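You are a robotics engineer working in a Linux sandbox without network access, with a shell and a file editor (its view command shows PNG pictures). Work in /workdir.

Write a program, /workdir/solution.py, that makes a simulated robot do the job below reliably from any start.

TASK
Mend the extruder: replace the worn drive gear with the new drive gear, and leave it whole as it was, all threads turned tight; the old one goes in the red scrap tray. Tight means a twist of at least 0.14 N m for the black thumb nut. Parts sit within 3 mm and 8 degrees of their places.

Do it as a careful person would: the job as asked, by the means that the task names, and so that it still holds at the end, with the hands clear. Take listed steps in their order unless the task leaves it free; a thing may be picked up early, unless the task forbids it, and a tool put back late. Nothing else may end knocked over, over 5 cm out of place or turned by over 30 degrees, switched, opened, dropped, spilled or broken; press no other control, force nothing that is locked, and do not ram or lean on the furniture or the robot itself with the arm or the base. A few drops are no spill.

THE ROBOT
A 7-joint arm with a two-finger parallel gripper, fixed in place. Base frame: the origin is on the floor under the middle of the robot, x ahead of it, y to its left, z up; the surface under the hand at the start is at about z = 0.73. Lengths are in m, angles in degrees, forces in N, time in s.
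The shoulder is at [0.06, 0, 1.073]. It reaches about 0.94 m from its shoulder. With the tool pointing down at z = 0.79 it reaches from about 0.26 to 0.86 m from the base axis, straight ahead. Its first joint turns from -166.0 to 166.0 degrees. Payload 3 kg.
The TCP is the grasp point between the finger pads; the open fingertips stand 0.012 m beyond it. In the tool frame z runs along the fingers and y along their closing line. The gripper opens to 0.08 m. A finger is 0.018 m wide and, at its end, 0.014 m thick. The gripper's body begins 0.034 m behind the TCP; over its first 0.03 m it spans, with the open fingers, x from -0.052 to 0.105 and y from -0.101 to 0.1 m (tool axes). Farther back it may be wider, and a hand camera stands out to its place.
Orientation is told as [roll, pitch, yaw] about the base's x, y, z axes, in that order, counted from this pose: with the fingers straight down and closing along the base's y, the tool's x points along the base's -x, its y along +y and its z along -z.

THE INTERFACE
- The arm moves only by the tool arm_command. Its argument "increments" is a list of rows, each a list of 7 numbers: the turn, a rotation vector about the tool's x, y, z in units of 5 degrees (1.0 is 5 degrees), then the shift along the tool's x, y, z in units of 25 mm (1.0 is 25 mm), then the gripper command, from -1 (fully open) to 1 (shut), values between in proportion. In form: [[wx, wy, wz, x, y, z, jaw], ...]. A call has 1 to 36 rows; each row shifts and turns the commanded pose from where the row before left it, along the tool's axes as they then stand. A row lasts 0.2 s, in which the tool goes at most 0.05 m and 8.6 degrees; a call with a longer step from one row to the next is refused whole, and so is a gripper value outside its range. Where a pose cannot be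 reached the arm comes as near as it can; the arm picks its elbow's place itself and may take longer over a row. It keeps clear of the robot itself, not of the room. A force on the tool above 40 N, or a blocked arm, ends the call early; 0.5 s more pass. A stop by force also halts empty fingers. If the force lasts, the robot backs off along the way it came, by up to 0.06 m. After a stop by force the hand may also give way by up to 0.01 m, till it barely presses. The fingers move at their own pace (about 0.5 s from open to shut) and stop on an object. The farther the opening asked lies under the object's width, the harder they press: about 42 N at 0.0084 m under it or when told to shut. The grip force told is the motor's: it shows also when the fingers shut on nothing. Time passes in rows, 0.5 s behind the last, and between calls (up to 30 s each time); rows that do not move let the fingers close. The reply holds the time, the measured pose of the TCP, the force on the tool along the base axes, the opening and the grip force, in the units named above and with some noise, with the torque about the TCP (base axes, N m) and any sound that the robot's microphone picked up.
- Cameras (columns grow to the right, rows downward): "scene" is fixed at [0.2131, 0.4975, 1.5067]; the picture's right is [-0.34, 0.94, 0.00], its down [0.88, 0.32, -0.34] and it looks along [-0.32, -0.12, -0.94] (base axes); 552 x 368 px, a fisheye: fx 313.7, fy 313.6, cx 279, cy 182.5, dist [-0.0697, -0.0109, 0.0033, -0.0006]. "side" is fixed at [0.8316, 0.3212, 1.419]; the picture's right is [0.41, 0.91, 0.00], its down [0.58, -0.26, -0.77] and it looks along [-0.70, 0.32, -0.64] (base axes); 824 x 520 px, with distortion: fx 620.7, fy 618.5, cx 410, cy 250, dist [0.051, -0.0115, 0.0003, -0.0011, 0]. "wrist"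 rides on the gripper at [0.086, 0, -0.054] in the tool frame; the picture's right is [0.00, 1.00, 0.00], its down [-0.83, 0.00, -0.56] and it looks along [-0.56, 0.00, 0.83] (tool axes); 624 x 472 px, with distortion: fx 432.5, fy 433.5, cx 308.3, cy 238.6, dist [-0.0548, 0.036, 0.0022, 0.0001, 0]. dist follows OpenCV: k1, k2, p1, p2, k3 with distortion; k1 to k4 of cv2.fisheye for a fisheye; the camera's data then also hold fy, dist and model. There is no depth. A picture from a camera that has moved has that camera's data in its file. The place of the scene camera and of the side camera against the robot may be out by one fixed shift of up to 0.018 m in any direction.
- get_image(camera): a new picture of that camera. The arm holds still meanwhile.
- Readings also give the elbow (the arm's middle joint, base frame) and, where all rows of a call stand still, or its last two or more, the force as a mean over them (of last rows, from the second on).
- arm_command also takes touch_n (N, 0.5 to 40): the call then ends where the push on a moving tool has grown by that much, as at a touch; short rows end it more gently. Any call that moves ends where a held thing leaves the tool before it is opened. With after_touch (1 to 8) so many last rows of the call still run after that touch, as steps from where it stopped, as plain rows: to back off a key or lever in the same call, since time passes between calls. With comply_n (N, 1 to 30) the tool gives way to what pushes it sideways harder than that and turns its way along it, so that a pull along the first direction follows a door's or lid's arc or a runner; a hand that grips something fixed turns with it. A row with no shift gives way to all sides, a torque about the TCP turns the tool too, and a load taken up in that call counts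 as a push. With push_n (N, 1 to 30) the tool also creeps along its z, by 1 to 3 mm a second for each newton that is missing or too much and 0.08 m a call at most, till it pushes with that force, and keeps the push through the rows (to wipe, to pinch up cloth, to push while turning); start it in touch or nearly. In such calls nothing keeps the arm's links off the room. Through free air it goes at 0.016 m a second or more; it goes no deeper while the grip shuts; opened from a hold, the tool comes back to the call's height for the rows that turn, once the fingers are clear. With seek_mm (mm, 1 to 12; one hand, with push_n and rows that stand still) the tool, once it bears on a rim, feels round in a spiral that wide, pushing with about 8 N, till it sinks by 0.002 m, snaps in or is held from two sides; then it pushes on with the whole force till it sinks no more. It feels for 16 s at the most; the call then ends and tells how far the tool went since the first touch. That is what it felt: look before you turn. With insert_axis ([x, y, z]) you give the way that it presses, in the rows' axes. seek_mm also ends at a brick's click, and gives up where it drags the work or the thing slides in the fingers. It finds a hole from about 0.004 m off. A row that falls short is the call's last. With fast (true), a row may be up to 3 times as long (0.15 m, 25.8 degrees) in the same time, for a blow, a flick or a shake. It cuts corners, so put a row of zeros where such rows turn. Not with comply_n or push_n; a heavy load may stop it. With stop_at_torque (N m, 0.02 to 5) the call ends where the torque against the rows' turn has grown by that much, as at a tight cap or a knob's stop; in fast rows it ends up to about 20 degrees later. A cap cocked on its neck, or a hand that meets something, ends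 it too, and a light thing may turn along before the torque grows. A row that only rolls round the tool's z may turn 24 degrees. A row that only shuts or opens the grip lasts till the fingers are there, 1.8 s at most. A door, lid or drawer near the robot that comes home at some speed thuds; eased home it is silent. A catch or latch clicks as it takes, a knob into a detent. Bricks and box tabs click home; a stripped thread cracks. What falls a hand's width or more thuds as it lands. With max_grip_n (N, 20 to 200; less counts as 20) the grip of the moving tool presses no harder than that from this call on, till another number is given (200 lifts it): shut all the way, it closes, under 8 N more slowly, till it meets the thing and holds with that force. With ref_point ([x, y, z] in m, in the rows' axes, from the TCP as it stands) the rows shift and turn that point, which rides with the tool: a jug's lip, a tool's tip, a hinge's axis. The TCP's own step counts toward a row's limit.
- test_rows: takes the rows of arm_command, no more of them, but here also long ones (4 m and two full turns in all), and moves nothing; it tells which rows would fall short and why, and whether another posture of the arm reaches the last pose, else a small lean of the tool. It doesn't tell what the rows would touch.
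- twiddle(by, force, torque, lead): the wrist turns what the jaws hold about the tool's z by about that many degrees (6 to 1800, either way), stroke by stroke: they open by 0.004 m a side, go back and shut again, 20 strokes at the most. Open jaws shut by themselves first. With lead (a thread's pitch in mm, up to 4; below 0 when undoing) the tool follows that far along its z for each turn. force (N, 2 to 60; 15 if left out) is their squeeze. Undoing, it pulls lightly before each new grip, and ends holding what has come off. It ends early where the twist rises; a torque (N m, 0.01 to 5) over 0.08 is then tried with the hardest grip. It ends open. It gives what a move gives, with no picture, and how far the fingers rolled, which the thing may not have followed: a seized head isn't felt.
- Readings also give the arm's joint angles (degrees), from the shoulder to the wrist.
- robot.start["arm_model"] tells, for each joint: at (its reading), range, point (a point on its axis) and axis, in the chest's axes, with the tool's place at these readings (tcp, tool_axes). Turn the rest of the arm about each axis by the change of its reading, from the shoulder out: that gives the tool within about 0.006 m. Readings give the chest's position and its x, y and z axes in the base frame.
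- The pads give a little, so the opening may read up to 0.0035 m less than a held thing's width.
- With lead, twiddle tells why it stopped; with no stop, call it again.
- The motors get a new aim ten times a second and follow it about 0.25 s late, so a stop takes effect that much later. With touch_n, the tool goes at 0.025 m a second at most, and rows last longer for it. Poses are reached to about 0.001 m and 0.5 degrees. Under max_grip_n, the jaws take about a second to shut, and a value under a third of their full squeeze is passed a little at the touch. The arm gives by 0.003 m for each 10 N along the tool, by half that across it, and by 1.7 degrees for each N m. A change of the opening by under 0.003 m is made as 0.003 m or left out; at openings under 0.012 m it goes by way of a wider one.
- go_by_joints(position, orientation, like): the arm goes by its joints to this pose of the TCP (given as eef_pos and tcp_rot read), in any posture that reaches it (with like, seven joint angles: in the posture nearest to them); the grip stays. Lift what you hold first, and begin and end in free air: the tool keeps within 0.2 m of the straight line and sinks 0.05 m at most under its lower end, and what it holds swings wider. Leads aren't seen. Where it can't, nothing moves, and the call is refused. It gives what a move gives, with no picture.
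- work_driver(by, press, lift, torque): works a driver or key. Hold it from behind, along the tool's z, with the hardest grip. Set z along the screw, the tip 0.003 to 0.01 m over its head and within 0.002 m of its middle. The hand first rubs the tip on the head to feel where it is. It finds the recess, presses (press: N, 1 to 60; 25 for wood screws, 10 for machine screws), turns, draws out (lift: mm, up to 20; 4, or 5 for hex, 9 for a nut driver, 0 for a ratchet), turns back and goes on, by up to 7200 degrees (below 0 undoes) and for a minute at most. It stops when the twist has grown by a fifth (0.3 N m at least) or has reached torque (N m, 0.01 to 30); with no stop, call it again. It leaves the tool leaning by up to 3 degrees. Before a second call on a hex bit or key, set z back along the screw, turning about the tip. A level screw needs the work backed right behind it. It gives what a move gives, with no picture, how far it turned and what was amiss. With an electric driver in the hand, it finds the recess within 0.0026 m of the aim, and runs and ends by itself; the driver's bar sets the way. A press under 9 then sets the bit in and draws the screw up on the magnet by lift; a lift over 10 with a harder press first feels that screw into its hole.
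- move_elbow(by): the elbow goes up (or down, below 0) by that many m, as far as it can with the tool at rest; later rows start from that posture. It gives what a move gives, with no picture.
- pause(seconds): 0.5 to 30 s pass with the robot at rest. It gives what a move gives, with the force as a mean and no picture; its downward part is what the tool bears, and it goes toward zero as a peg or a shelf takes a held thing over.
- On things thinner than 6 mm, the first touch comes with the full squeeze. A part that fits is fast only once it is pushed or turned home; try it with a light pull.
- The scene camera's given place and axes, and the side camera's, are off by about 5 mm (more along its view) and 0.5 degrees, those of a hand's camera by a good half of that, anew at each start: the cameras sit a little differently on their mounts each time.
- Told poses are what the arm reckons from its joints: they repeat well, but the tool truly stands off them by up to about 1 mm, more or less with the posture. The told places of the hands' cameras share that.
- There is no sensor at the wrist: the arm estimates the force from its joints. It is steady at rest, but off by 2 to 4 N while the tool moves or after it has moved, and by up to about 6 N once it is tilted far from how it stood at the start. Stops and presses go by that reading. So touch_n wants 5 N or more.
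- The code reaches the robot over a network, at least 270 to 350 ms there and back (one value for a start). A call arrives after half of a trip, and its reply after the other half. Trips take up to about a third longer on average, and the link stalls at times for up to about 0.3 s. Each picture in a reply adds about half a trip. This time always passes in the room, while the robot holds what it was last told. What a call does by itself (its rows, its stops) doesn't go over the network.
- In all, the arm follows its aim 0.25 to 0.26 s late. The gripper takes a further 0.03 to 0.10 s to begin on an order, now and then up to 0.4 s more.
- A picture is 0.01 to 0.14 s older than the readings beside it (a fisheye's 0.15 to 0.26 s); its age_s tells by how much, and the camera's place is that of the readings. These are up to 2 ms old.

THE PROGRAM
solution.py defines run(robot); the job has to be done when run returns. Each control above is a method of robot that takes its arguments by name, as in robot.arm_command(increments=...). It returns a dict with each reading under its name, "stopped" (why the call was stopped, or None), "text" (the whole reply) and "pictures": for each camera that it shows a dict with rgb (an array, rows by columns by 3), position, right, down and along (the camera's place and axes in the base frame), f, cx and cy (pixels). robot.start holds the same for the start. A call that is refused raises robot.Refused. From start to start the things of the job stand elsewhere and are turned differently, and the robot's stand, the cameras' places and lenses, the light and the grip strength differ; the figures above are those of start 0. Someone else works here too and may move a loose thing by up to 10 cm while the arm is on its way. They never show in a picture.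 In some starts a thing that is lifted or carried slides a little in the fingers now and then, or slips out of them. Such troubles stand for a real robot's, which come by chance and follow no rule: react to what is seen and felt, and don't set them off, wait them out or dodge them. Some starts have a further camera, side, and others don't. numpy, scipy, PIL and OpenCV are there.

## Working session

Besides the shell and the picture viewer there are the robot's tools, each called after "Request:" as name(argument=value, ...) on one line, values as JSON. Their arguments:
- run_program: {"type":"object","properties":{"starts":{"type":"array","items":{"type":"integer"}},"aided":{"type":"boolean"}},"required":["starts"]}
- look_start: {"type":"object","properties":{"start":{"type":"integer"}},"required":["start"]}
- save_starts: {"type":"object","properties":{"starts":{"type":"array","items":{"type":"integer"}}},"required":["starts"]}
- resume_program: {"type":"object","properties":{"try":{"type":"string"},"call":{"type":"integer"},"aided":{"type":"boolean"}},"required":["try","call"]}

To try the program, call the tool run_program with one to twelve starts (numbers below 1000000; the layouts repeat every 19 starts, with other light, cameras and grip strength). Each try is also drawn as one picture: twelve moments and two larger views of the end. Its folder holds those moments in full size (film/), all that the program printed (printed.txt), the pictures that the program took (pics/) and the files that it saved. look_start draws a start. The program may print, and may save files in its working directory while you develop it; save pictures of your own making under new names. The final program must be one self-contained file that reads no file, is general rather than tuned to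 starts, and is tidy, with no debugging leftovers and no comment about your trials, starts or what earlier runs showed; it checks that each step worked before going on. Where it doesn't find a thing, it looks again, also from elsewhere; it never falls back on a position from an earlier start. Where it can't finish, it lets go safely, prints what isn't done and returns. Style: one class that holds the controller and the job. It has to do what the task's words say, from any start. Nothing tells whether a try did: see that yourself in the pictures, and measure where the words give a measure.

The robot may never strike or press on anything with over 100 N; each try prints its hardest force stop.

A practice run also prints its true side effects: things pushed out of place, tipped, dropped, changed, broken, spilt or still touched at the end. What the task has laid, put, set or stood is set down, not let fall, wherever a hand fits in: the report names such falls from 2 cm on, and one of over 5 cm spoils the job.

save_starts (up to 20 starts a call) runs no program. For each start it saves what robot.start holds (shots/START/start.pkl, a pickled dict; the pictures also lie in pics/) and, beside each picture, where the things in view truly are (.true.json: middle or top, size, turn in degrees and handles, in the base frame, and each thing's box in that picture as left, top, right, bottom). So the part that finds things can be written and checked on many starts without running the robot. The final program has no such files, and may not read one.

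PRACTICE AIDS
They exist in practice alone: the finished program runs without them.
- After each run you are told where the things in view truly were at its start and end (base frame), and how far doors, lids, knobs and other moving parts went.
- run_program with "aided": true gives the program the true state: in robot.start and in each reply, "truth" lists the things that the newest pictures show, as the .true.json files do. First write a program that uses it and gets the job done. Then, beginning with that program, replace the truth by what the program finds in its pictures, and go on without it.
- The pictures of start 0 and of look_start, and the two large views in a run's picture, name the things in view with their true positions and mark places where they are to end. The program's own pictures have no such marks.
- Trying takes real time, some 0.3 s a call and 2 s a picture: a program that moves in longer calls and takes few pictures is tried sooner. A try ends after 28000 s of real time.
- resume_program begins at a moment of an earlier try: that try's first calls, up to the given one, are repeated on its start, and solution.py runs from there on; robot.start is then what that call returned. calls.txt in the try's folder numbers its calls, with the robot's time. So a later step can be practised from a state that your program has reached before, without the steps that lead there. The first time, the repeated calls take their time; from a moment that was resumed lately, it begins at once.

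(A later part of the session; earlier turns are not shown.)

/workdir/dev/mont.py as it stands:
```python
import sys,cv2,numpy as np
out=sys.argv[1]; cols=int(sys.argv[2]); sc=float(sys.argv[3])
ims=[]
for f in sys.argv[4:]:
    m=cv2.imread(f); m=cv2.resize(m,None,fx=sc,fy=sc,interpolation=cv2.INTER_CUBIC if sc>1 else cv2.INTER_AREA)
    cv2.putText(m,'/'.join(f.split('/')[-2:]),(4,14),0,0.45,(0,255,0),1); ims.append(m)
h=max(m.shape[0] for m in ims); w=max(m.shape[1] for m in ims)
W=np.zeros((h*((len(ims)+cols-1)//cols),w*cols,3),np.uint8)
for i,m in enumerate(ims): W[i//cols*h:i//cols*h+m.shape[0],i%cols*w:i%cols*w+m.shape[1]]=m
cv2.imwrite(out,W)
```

View /workdir/dev/a.png

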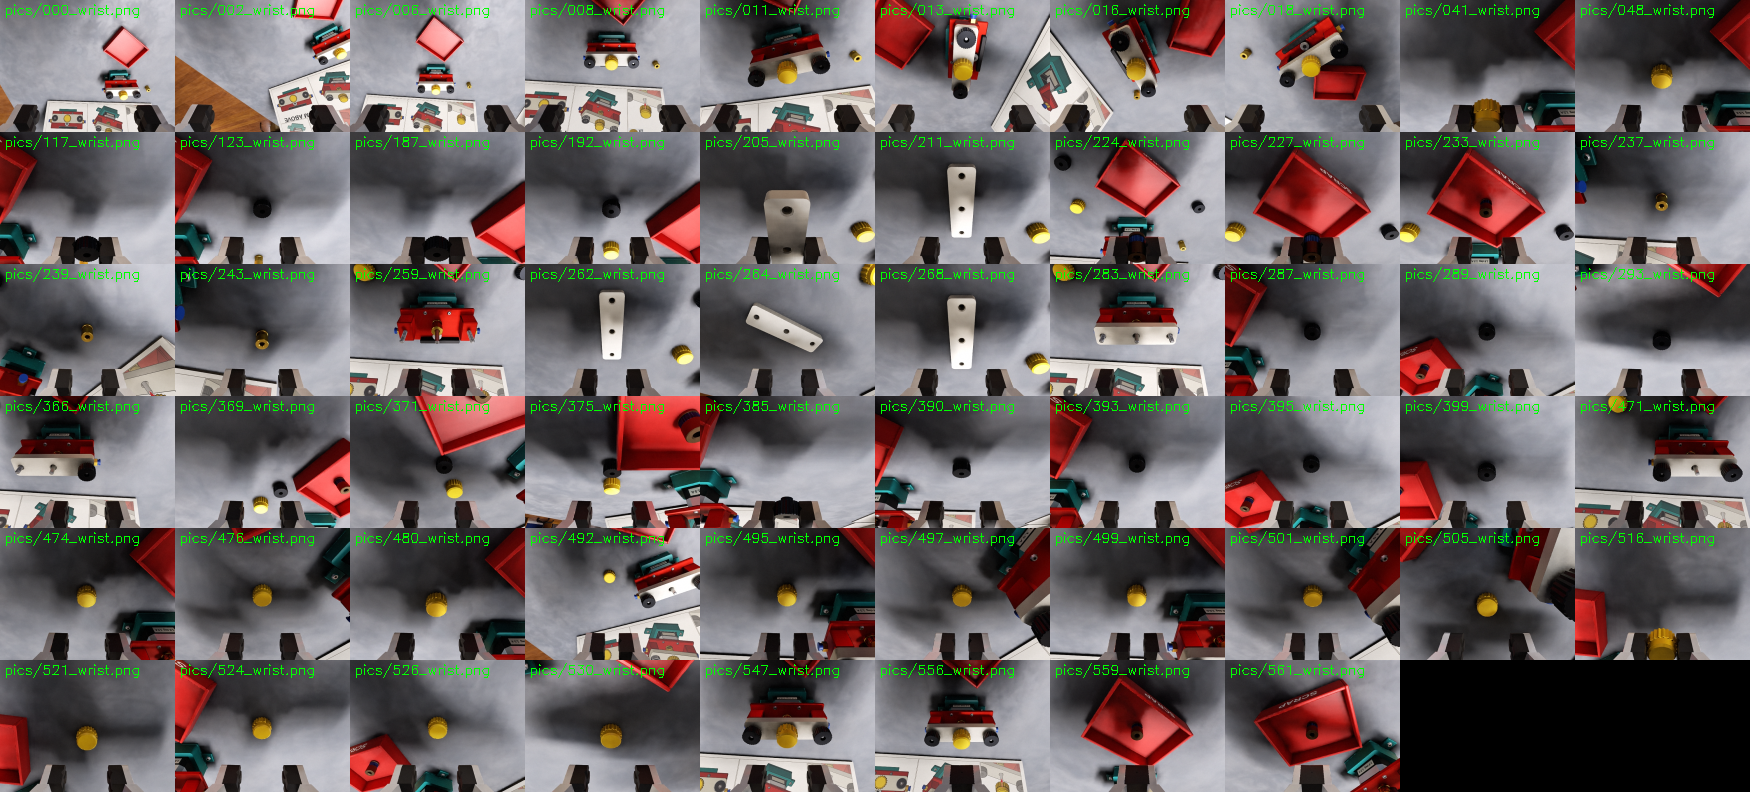

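View /workdir/dev/b.png

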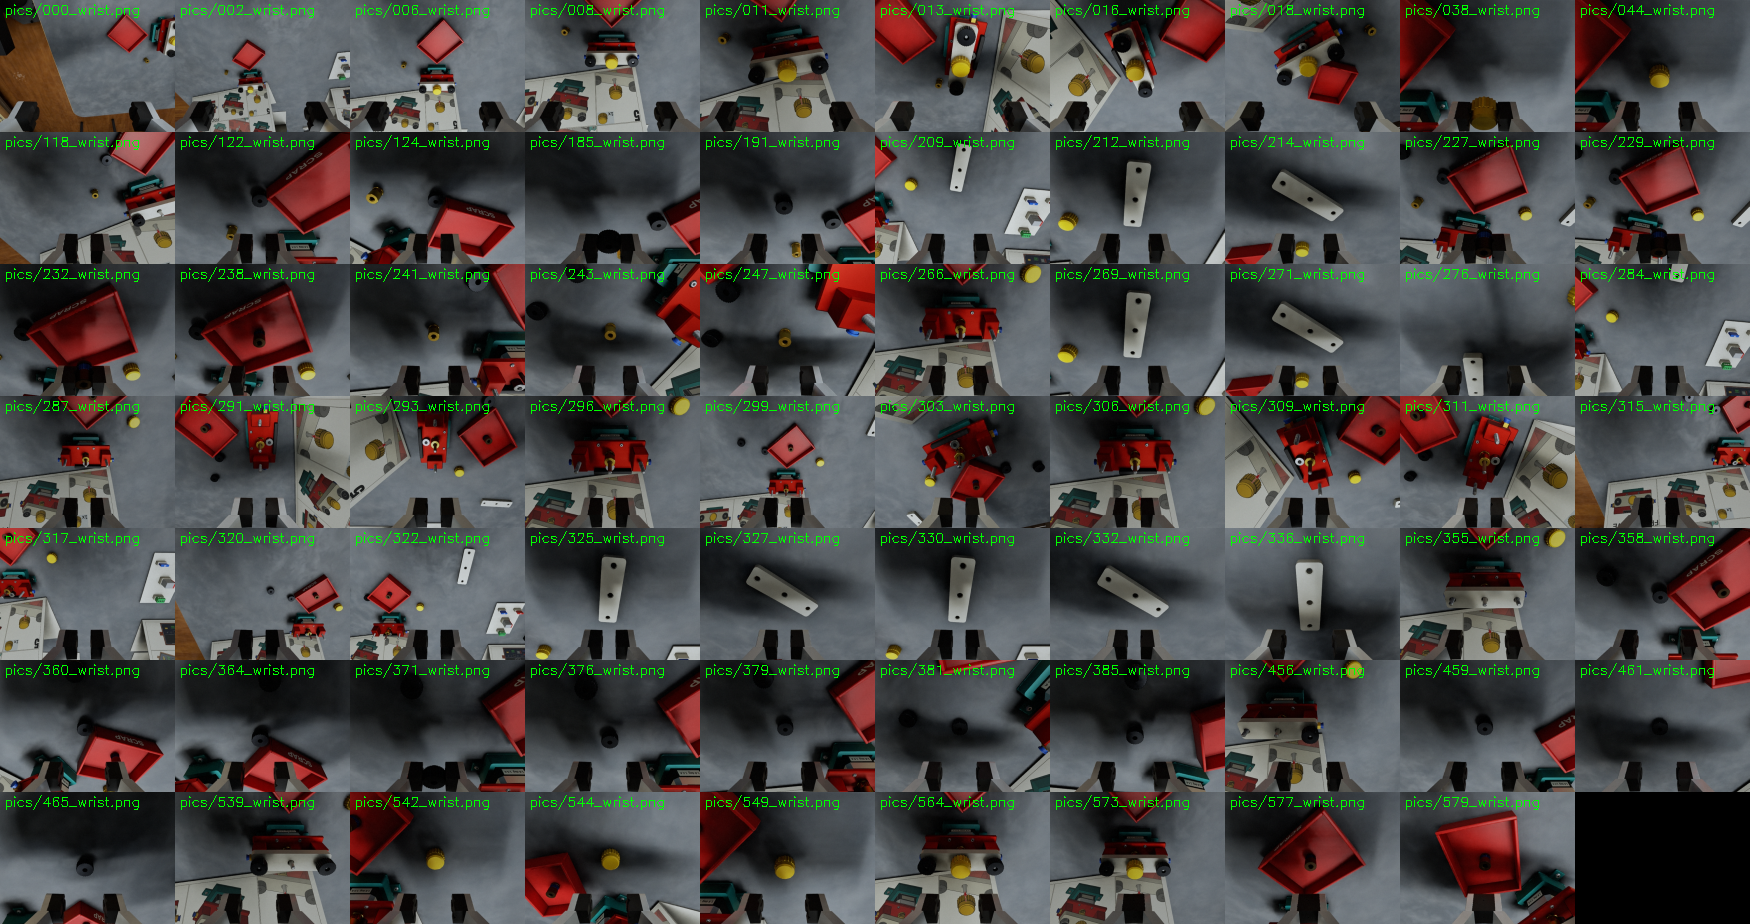

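```bash
cd /workdir && cmp solution.py dev/final_060.py && cmp solution.py runs/072_start2044/solution.py && echo "clean final in place" && grep -c -E "truth|open\(|pickle|Logged" solution.py
```

```text
clean final in place
0
```

Request:
run_program(starts=[2045,2046,2047])

```text
start 2045: the program ran to its end; ended at 892 s after 460 calls; force stops 0; side effects: none; picture: runs/077_start2045/film.png
truly, at the start (base frame, m): new drive gear middle [0.14, 0.634, 0.739], turned 70.0 degrees; extruder cover middle [0.228, 0.615, 0.801], turned -8.0 degrees; black thumb nut middle [0.189, 0.621, 0.813], turned -8.0 degrees; black thumb nut middle [0.266, 0.61, 0.813], turned -8.0 degrees; feed knob middle [0.228, 0.615, 0.817], turned -8.0 degrees; red scrap tray top [0.279, 0.529, 0.734], turned -174.0 degrees; red scrap tray middle [0.279, 0.529, 0.742], turned -174.0 degrees
truly, at the end (base frame, m): new drive gear middle [0.228, 0.615, 0.786], turned 30.0 degrees; extruder cover middle [0.228, 0.615, 0.801], turned -8.0 degrees; black thumb nut middle [0.189, 0.621, 0.813], turned -99.0 degrees; black thumb nut middle [0.266, 0.61, 0.813], turned 111.0 degrees; feed knob middle [0.228, 0.615, 0.817], turned -7.0 degrees; worn drive gear middle [0.279, 0.53, 0.743], turned -8.0 degrees; red scrap tray top [0.279, 0.529, 0.734], turned -174.0 degrees; red scrap tray middle [0.279, 0.529, 0.742], turned -174.0 degrees; extruder leaflet middle [0.243, 0.79, 0.863], turned -4.0 degrees; blue fuse middle [-0.139, 0.619, 0.749], turned -8.0 degrees
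The extruder is mended and the worn gear is in the scrap tray.

start 2046: the program ran to its end; ended at 849 s after 466 calls; force stops 0; side effects: none; picture: runs/077_start2046/film.png
truly, at the start (base frame, m): new drive gear middle [0.024, 0.585, 0.739], turned 166.0 degrees; extruder cover middle [0.246, 0.7, 0.801], turned -3.0 degrees; black thumb nut middle [0.207, 0.702, 0.813], turned -3.0 degrees; black thumb nut middle [0.285, 0.698, 0.813], turned -3.0 degrees; feed knob middle [0.246, 0.7, 0.817], turned -3.0 degrees; worn drive gear middle [0.246, 0.7, 0.786], turned -3.0 degrees; red scrap tray top [0.339, 0.619, 0.734], turned -168.0 degrees; blue fuse middle [-0.12, 0.673, 0.749], turned -3.0 degrees; red fuse middle [-0.172, 0.676, 0.749], turned -3.0 degrees
truly, at the end (base frame, m): new drive gear middle [0.246, 0.7, 0.786], turned 166.0 degrees; extruder cover middle [0.246, 0.699, 0.801], turned -3.0 degrees; black thumb nut middle [0.207, 0.702, 0.813], turned -66.0 degrees; black thumb nut middle [0.285, 0.698, 0.813], turned -117.0 degrees; feed knob middle [0.246, 0.7, 0.817], turned -3.0 degrees; worn drive gear middle [0.339, 0.619, 0.743], turned -3.0 degrees; red scrap tray top [0.339, 0.619, 0.734], turned -168.0 degrees; red scrap tray middle [0.339, 0.619, 0.742], turned -168.0 degrees; extruder leaflet middle [0.291, 0.85, 0.863], turned -9.0 degrees; blue fuse middle [-0.12, 0.673, 0.749], turned -3.0 degrees
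The extruder is mended and the worn gear is in the scrap tray.

start 2047: the program ran to its end; ended at 909 s after 467 calls; force stops 0; side effects: none; picture: runs/077_start2047/film.png
truly, at the start (base frame, m): new drive gear middle [0.317, 0.65, 0.739], turned -140.0 degrees; extruder cover middle [0.241, 0.746, 0.801], turned -8.0 degrees; black thumb nut middle [0.202, 0.752, 0.813], turned -8.0 degrees; black thumb nut middle [0.279, 0.74, 0.813], turned -8.0 degrees; feed knob middle [0.241, 0.746, 0.817], turned -8.0 degrees; worn drive gear middle [0.241, 0.746, 0.786], turned -8.0 degrees; red scrap tray top [0.372, 0.721, 0.734], turned 160.0 degrees
truly, at the end (base frame, m): new drive gear middle [0.241, 0.746, 0.786], turned -140.0 degrees; extruder cover middle [0.24, 0.747, 0.801], turned -8.0 degrees; black thumb nut middle [0.202, 0.752, 0.813], turned -34.0 degrees; black thumb nut middle [0.279, 0.74, 0.813], turned -117.0 degrees; feed knob middle [0.241, 0.746, 0.817], turned -8.0 degrees; worn drive gear middle [0.371, 0.721, 0.743], turned -53.0 degrees; red scrap tray top [0.372, 0.722, 0.734], turned 160.0 degrees; red scrap tray middle [0.372, 0.722, 0.742], turned 160.0 degrees; extruder leaflet middle [0.229, 0.944, 0.863], turned -12.0 degrees
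The extruder is mended and the worn gear is in the scrap tray.
```

```bash
cd /workdir && for d in runs/077_*; do echo "$d $(ls $d/pics/*_wrist.png | wc -l)"; done; python dev/mont.py dev/a.png 14 0.2 runs/077_start204[567]/pics/*_wrist.png; python dev/mont.py dev/b.png 14 0.2 runs/060_start2028/pics/*_wrist.png runs/072_start2038/pics/*_wrist.png runs/060_start2037/pics/*_wrist.png; cmp solution.py dev/final_060.py && echo same
```

```text
runs/077_start2045 47
runs/077_start2046 48
runs/077_start2047 49
same
```

View /workdir/dev/a.png

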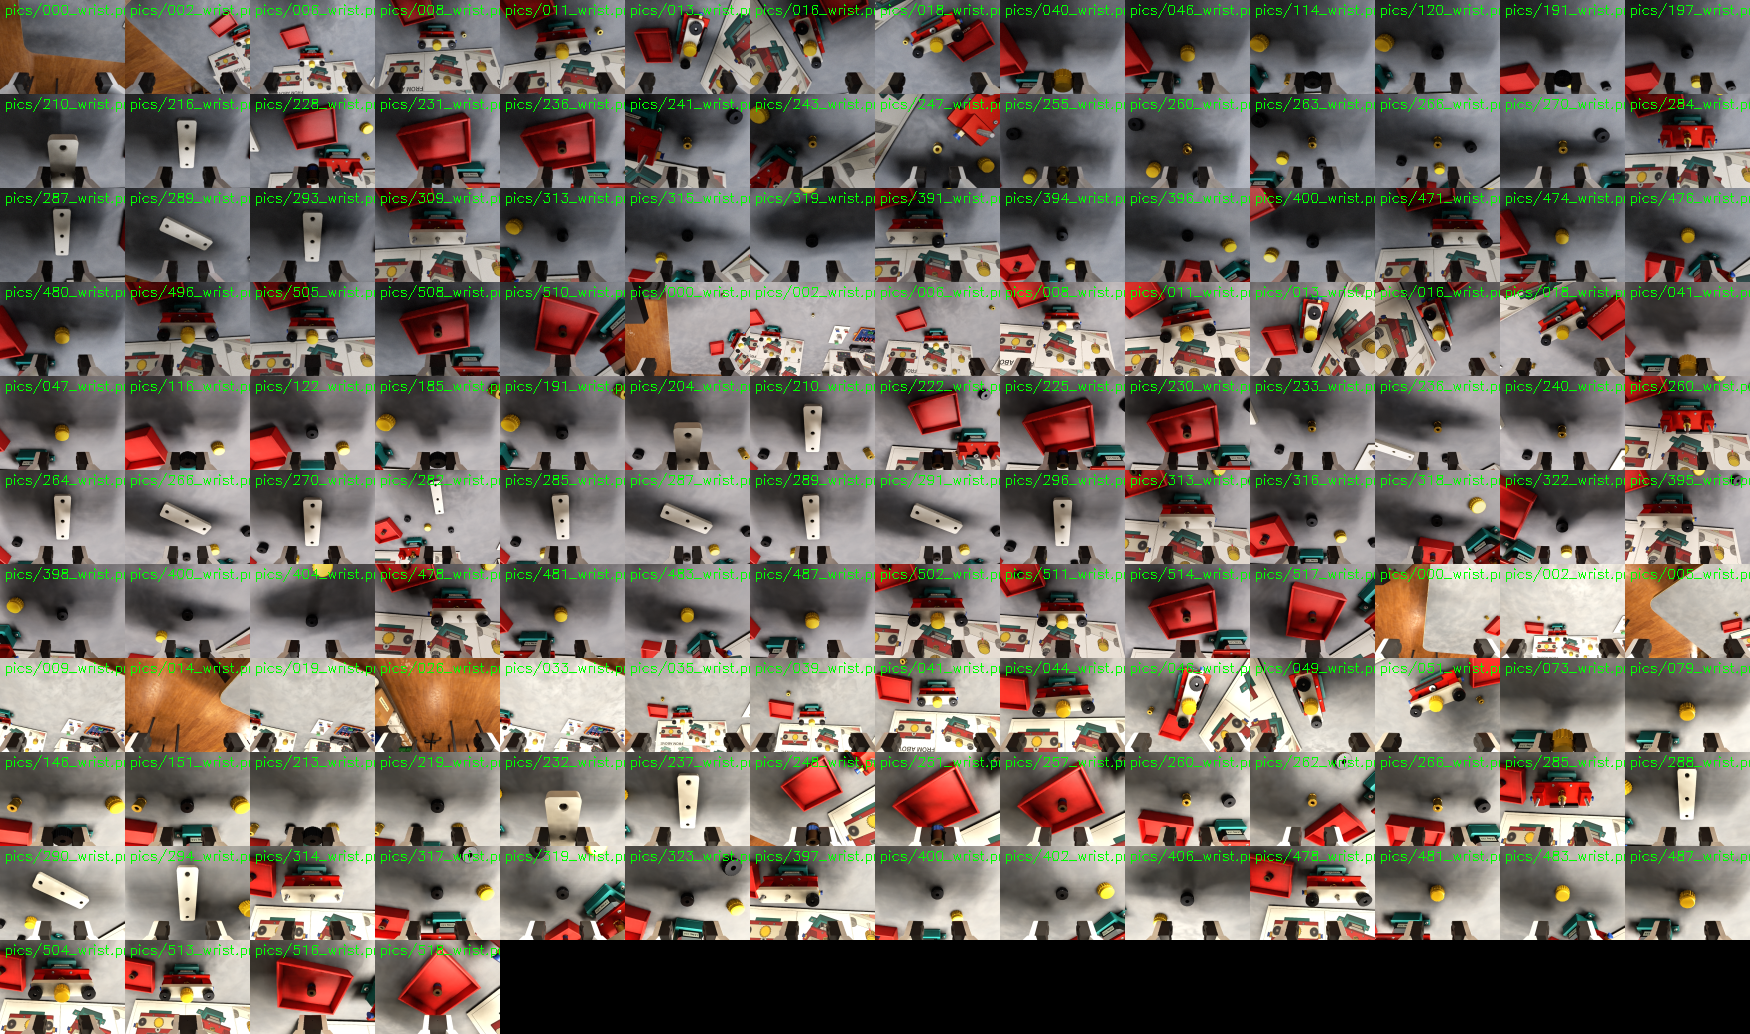

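View /workdir/dev/b.png

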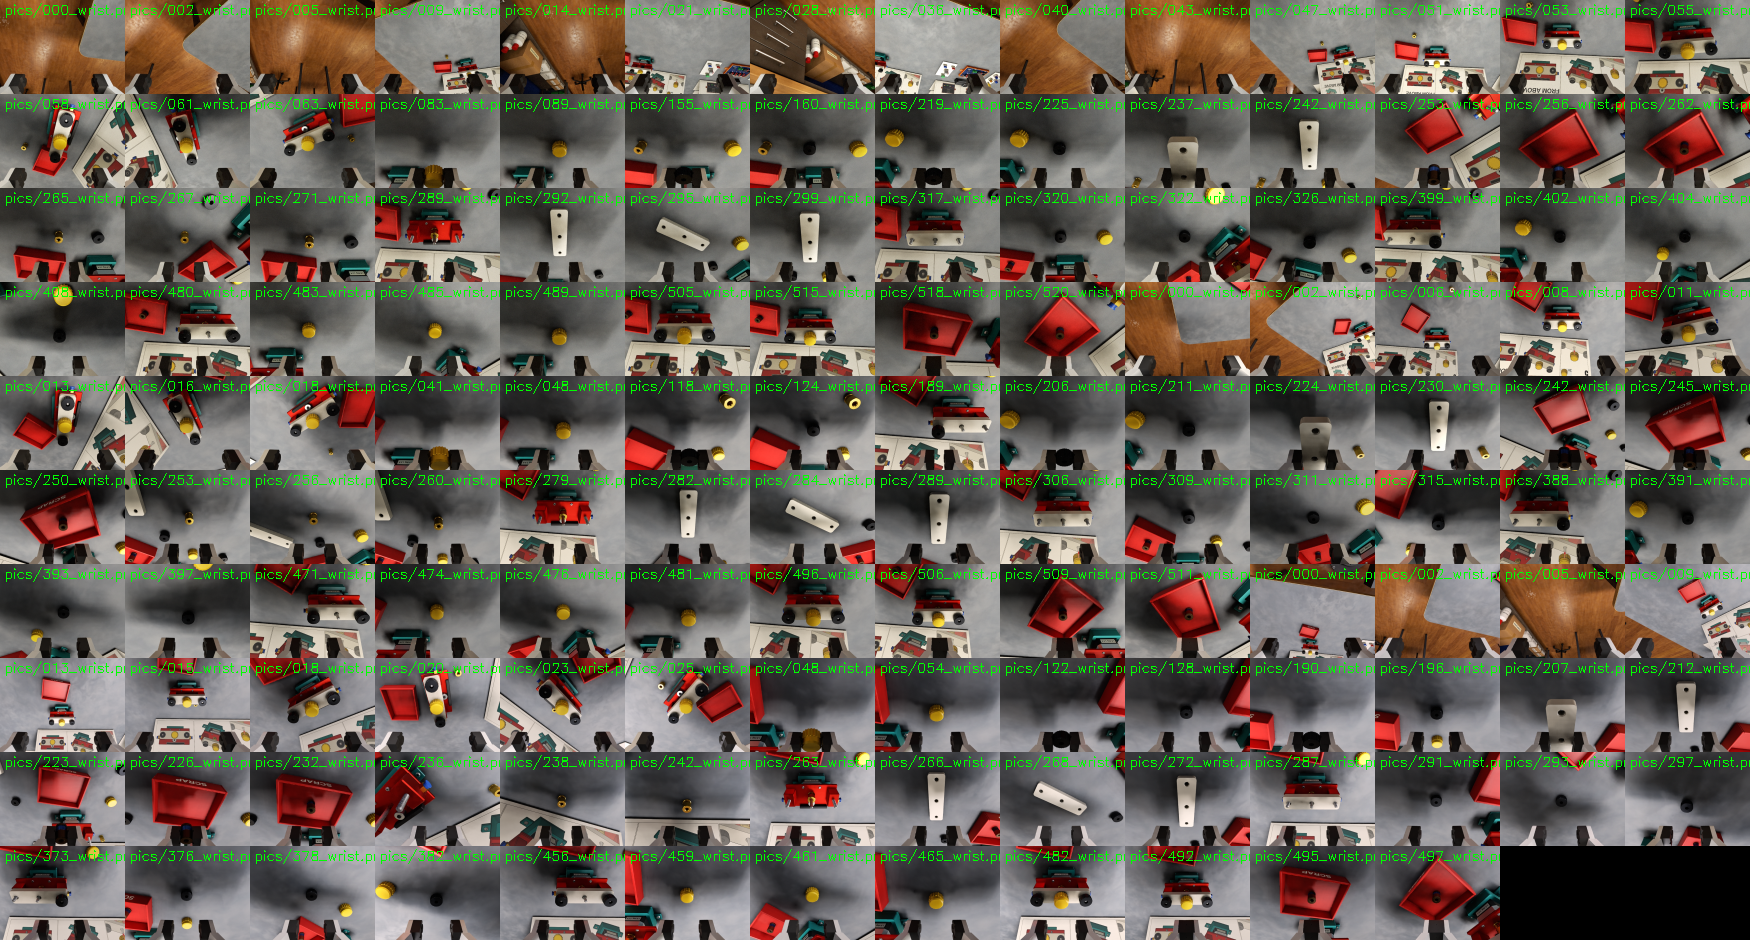

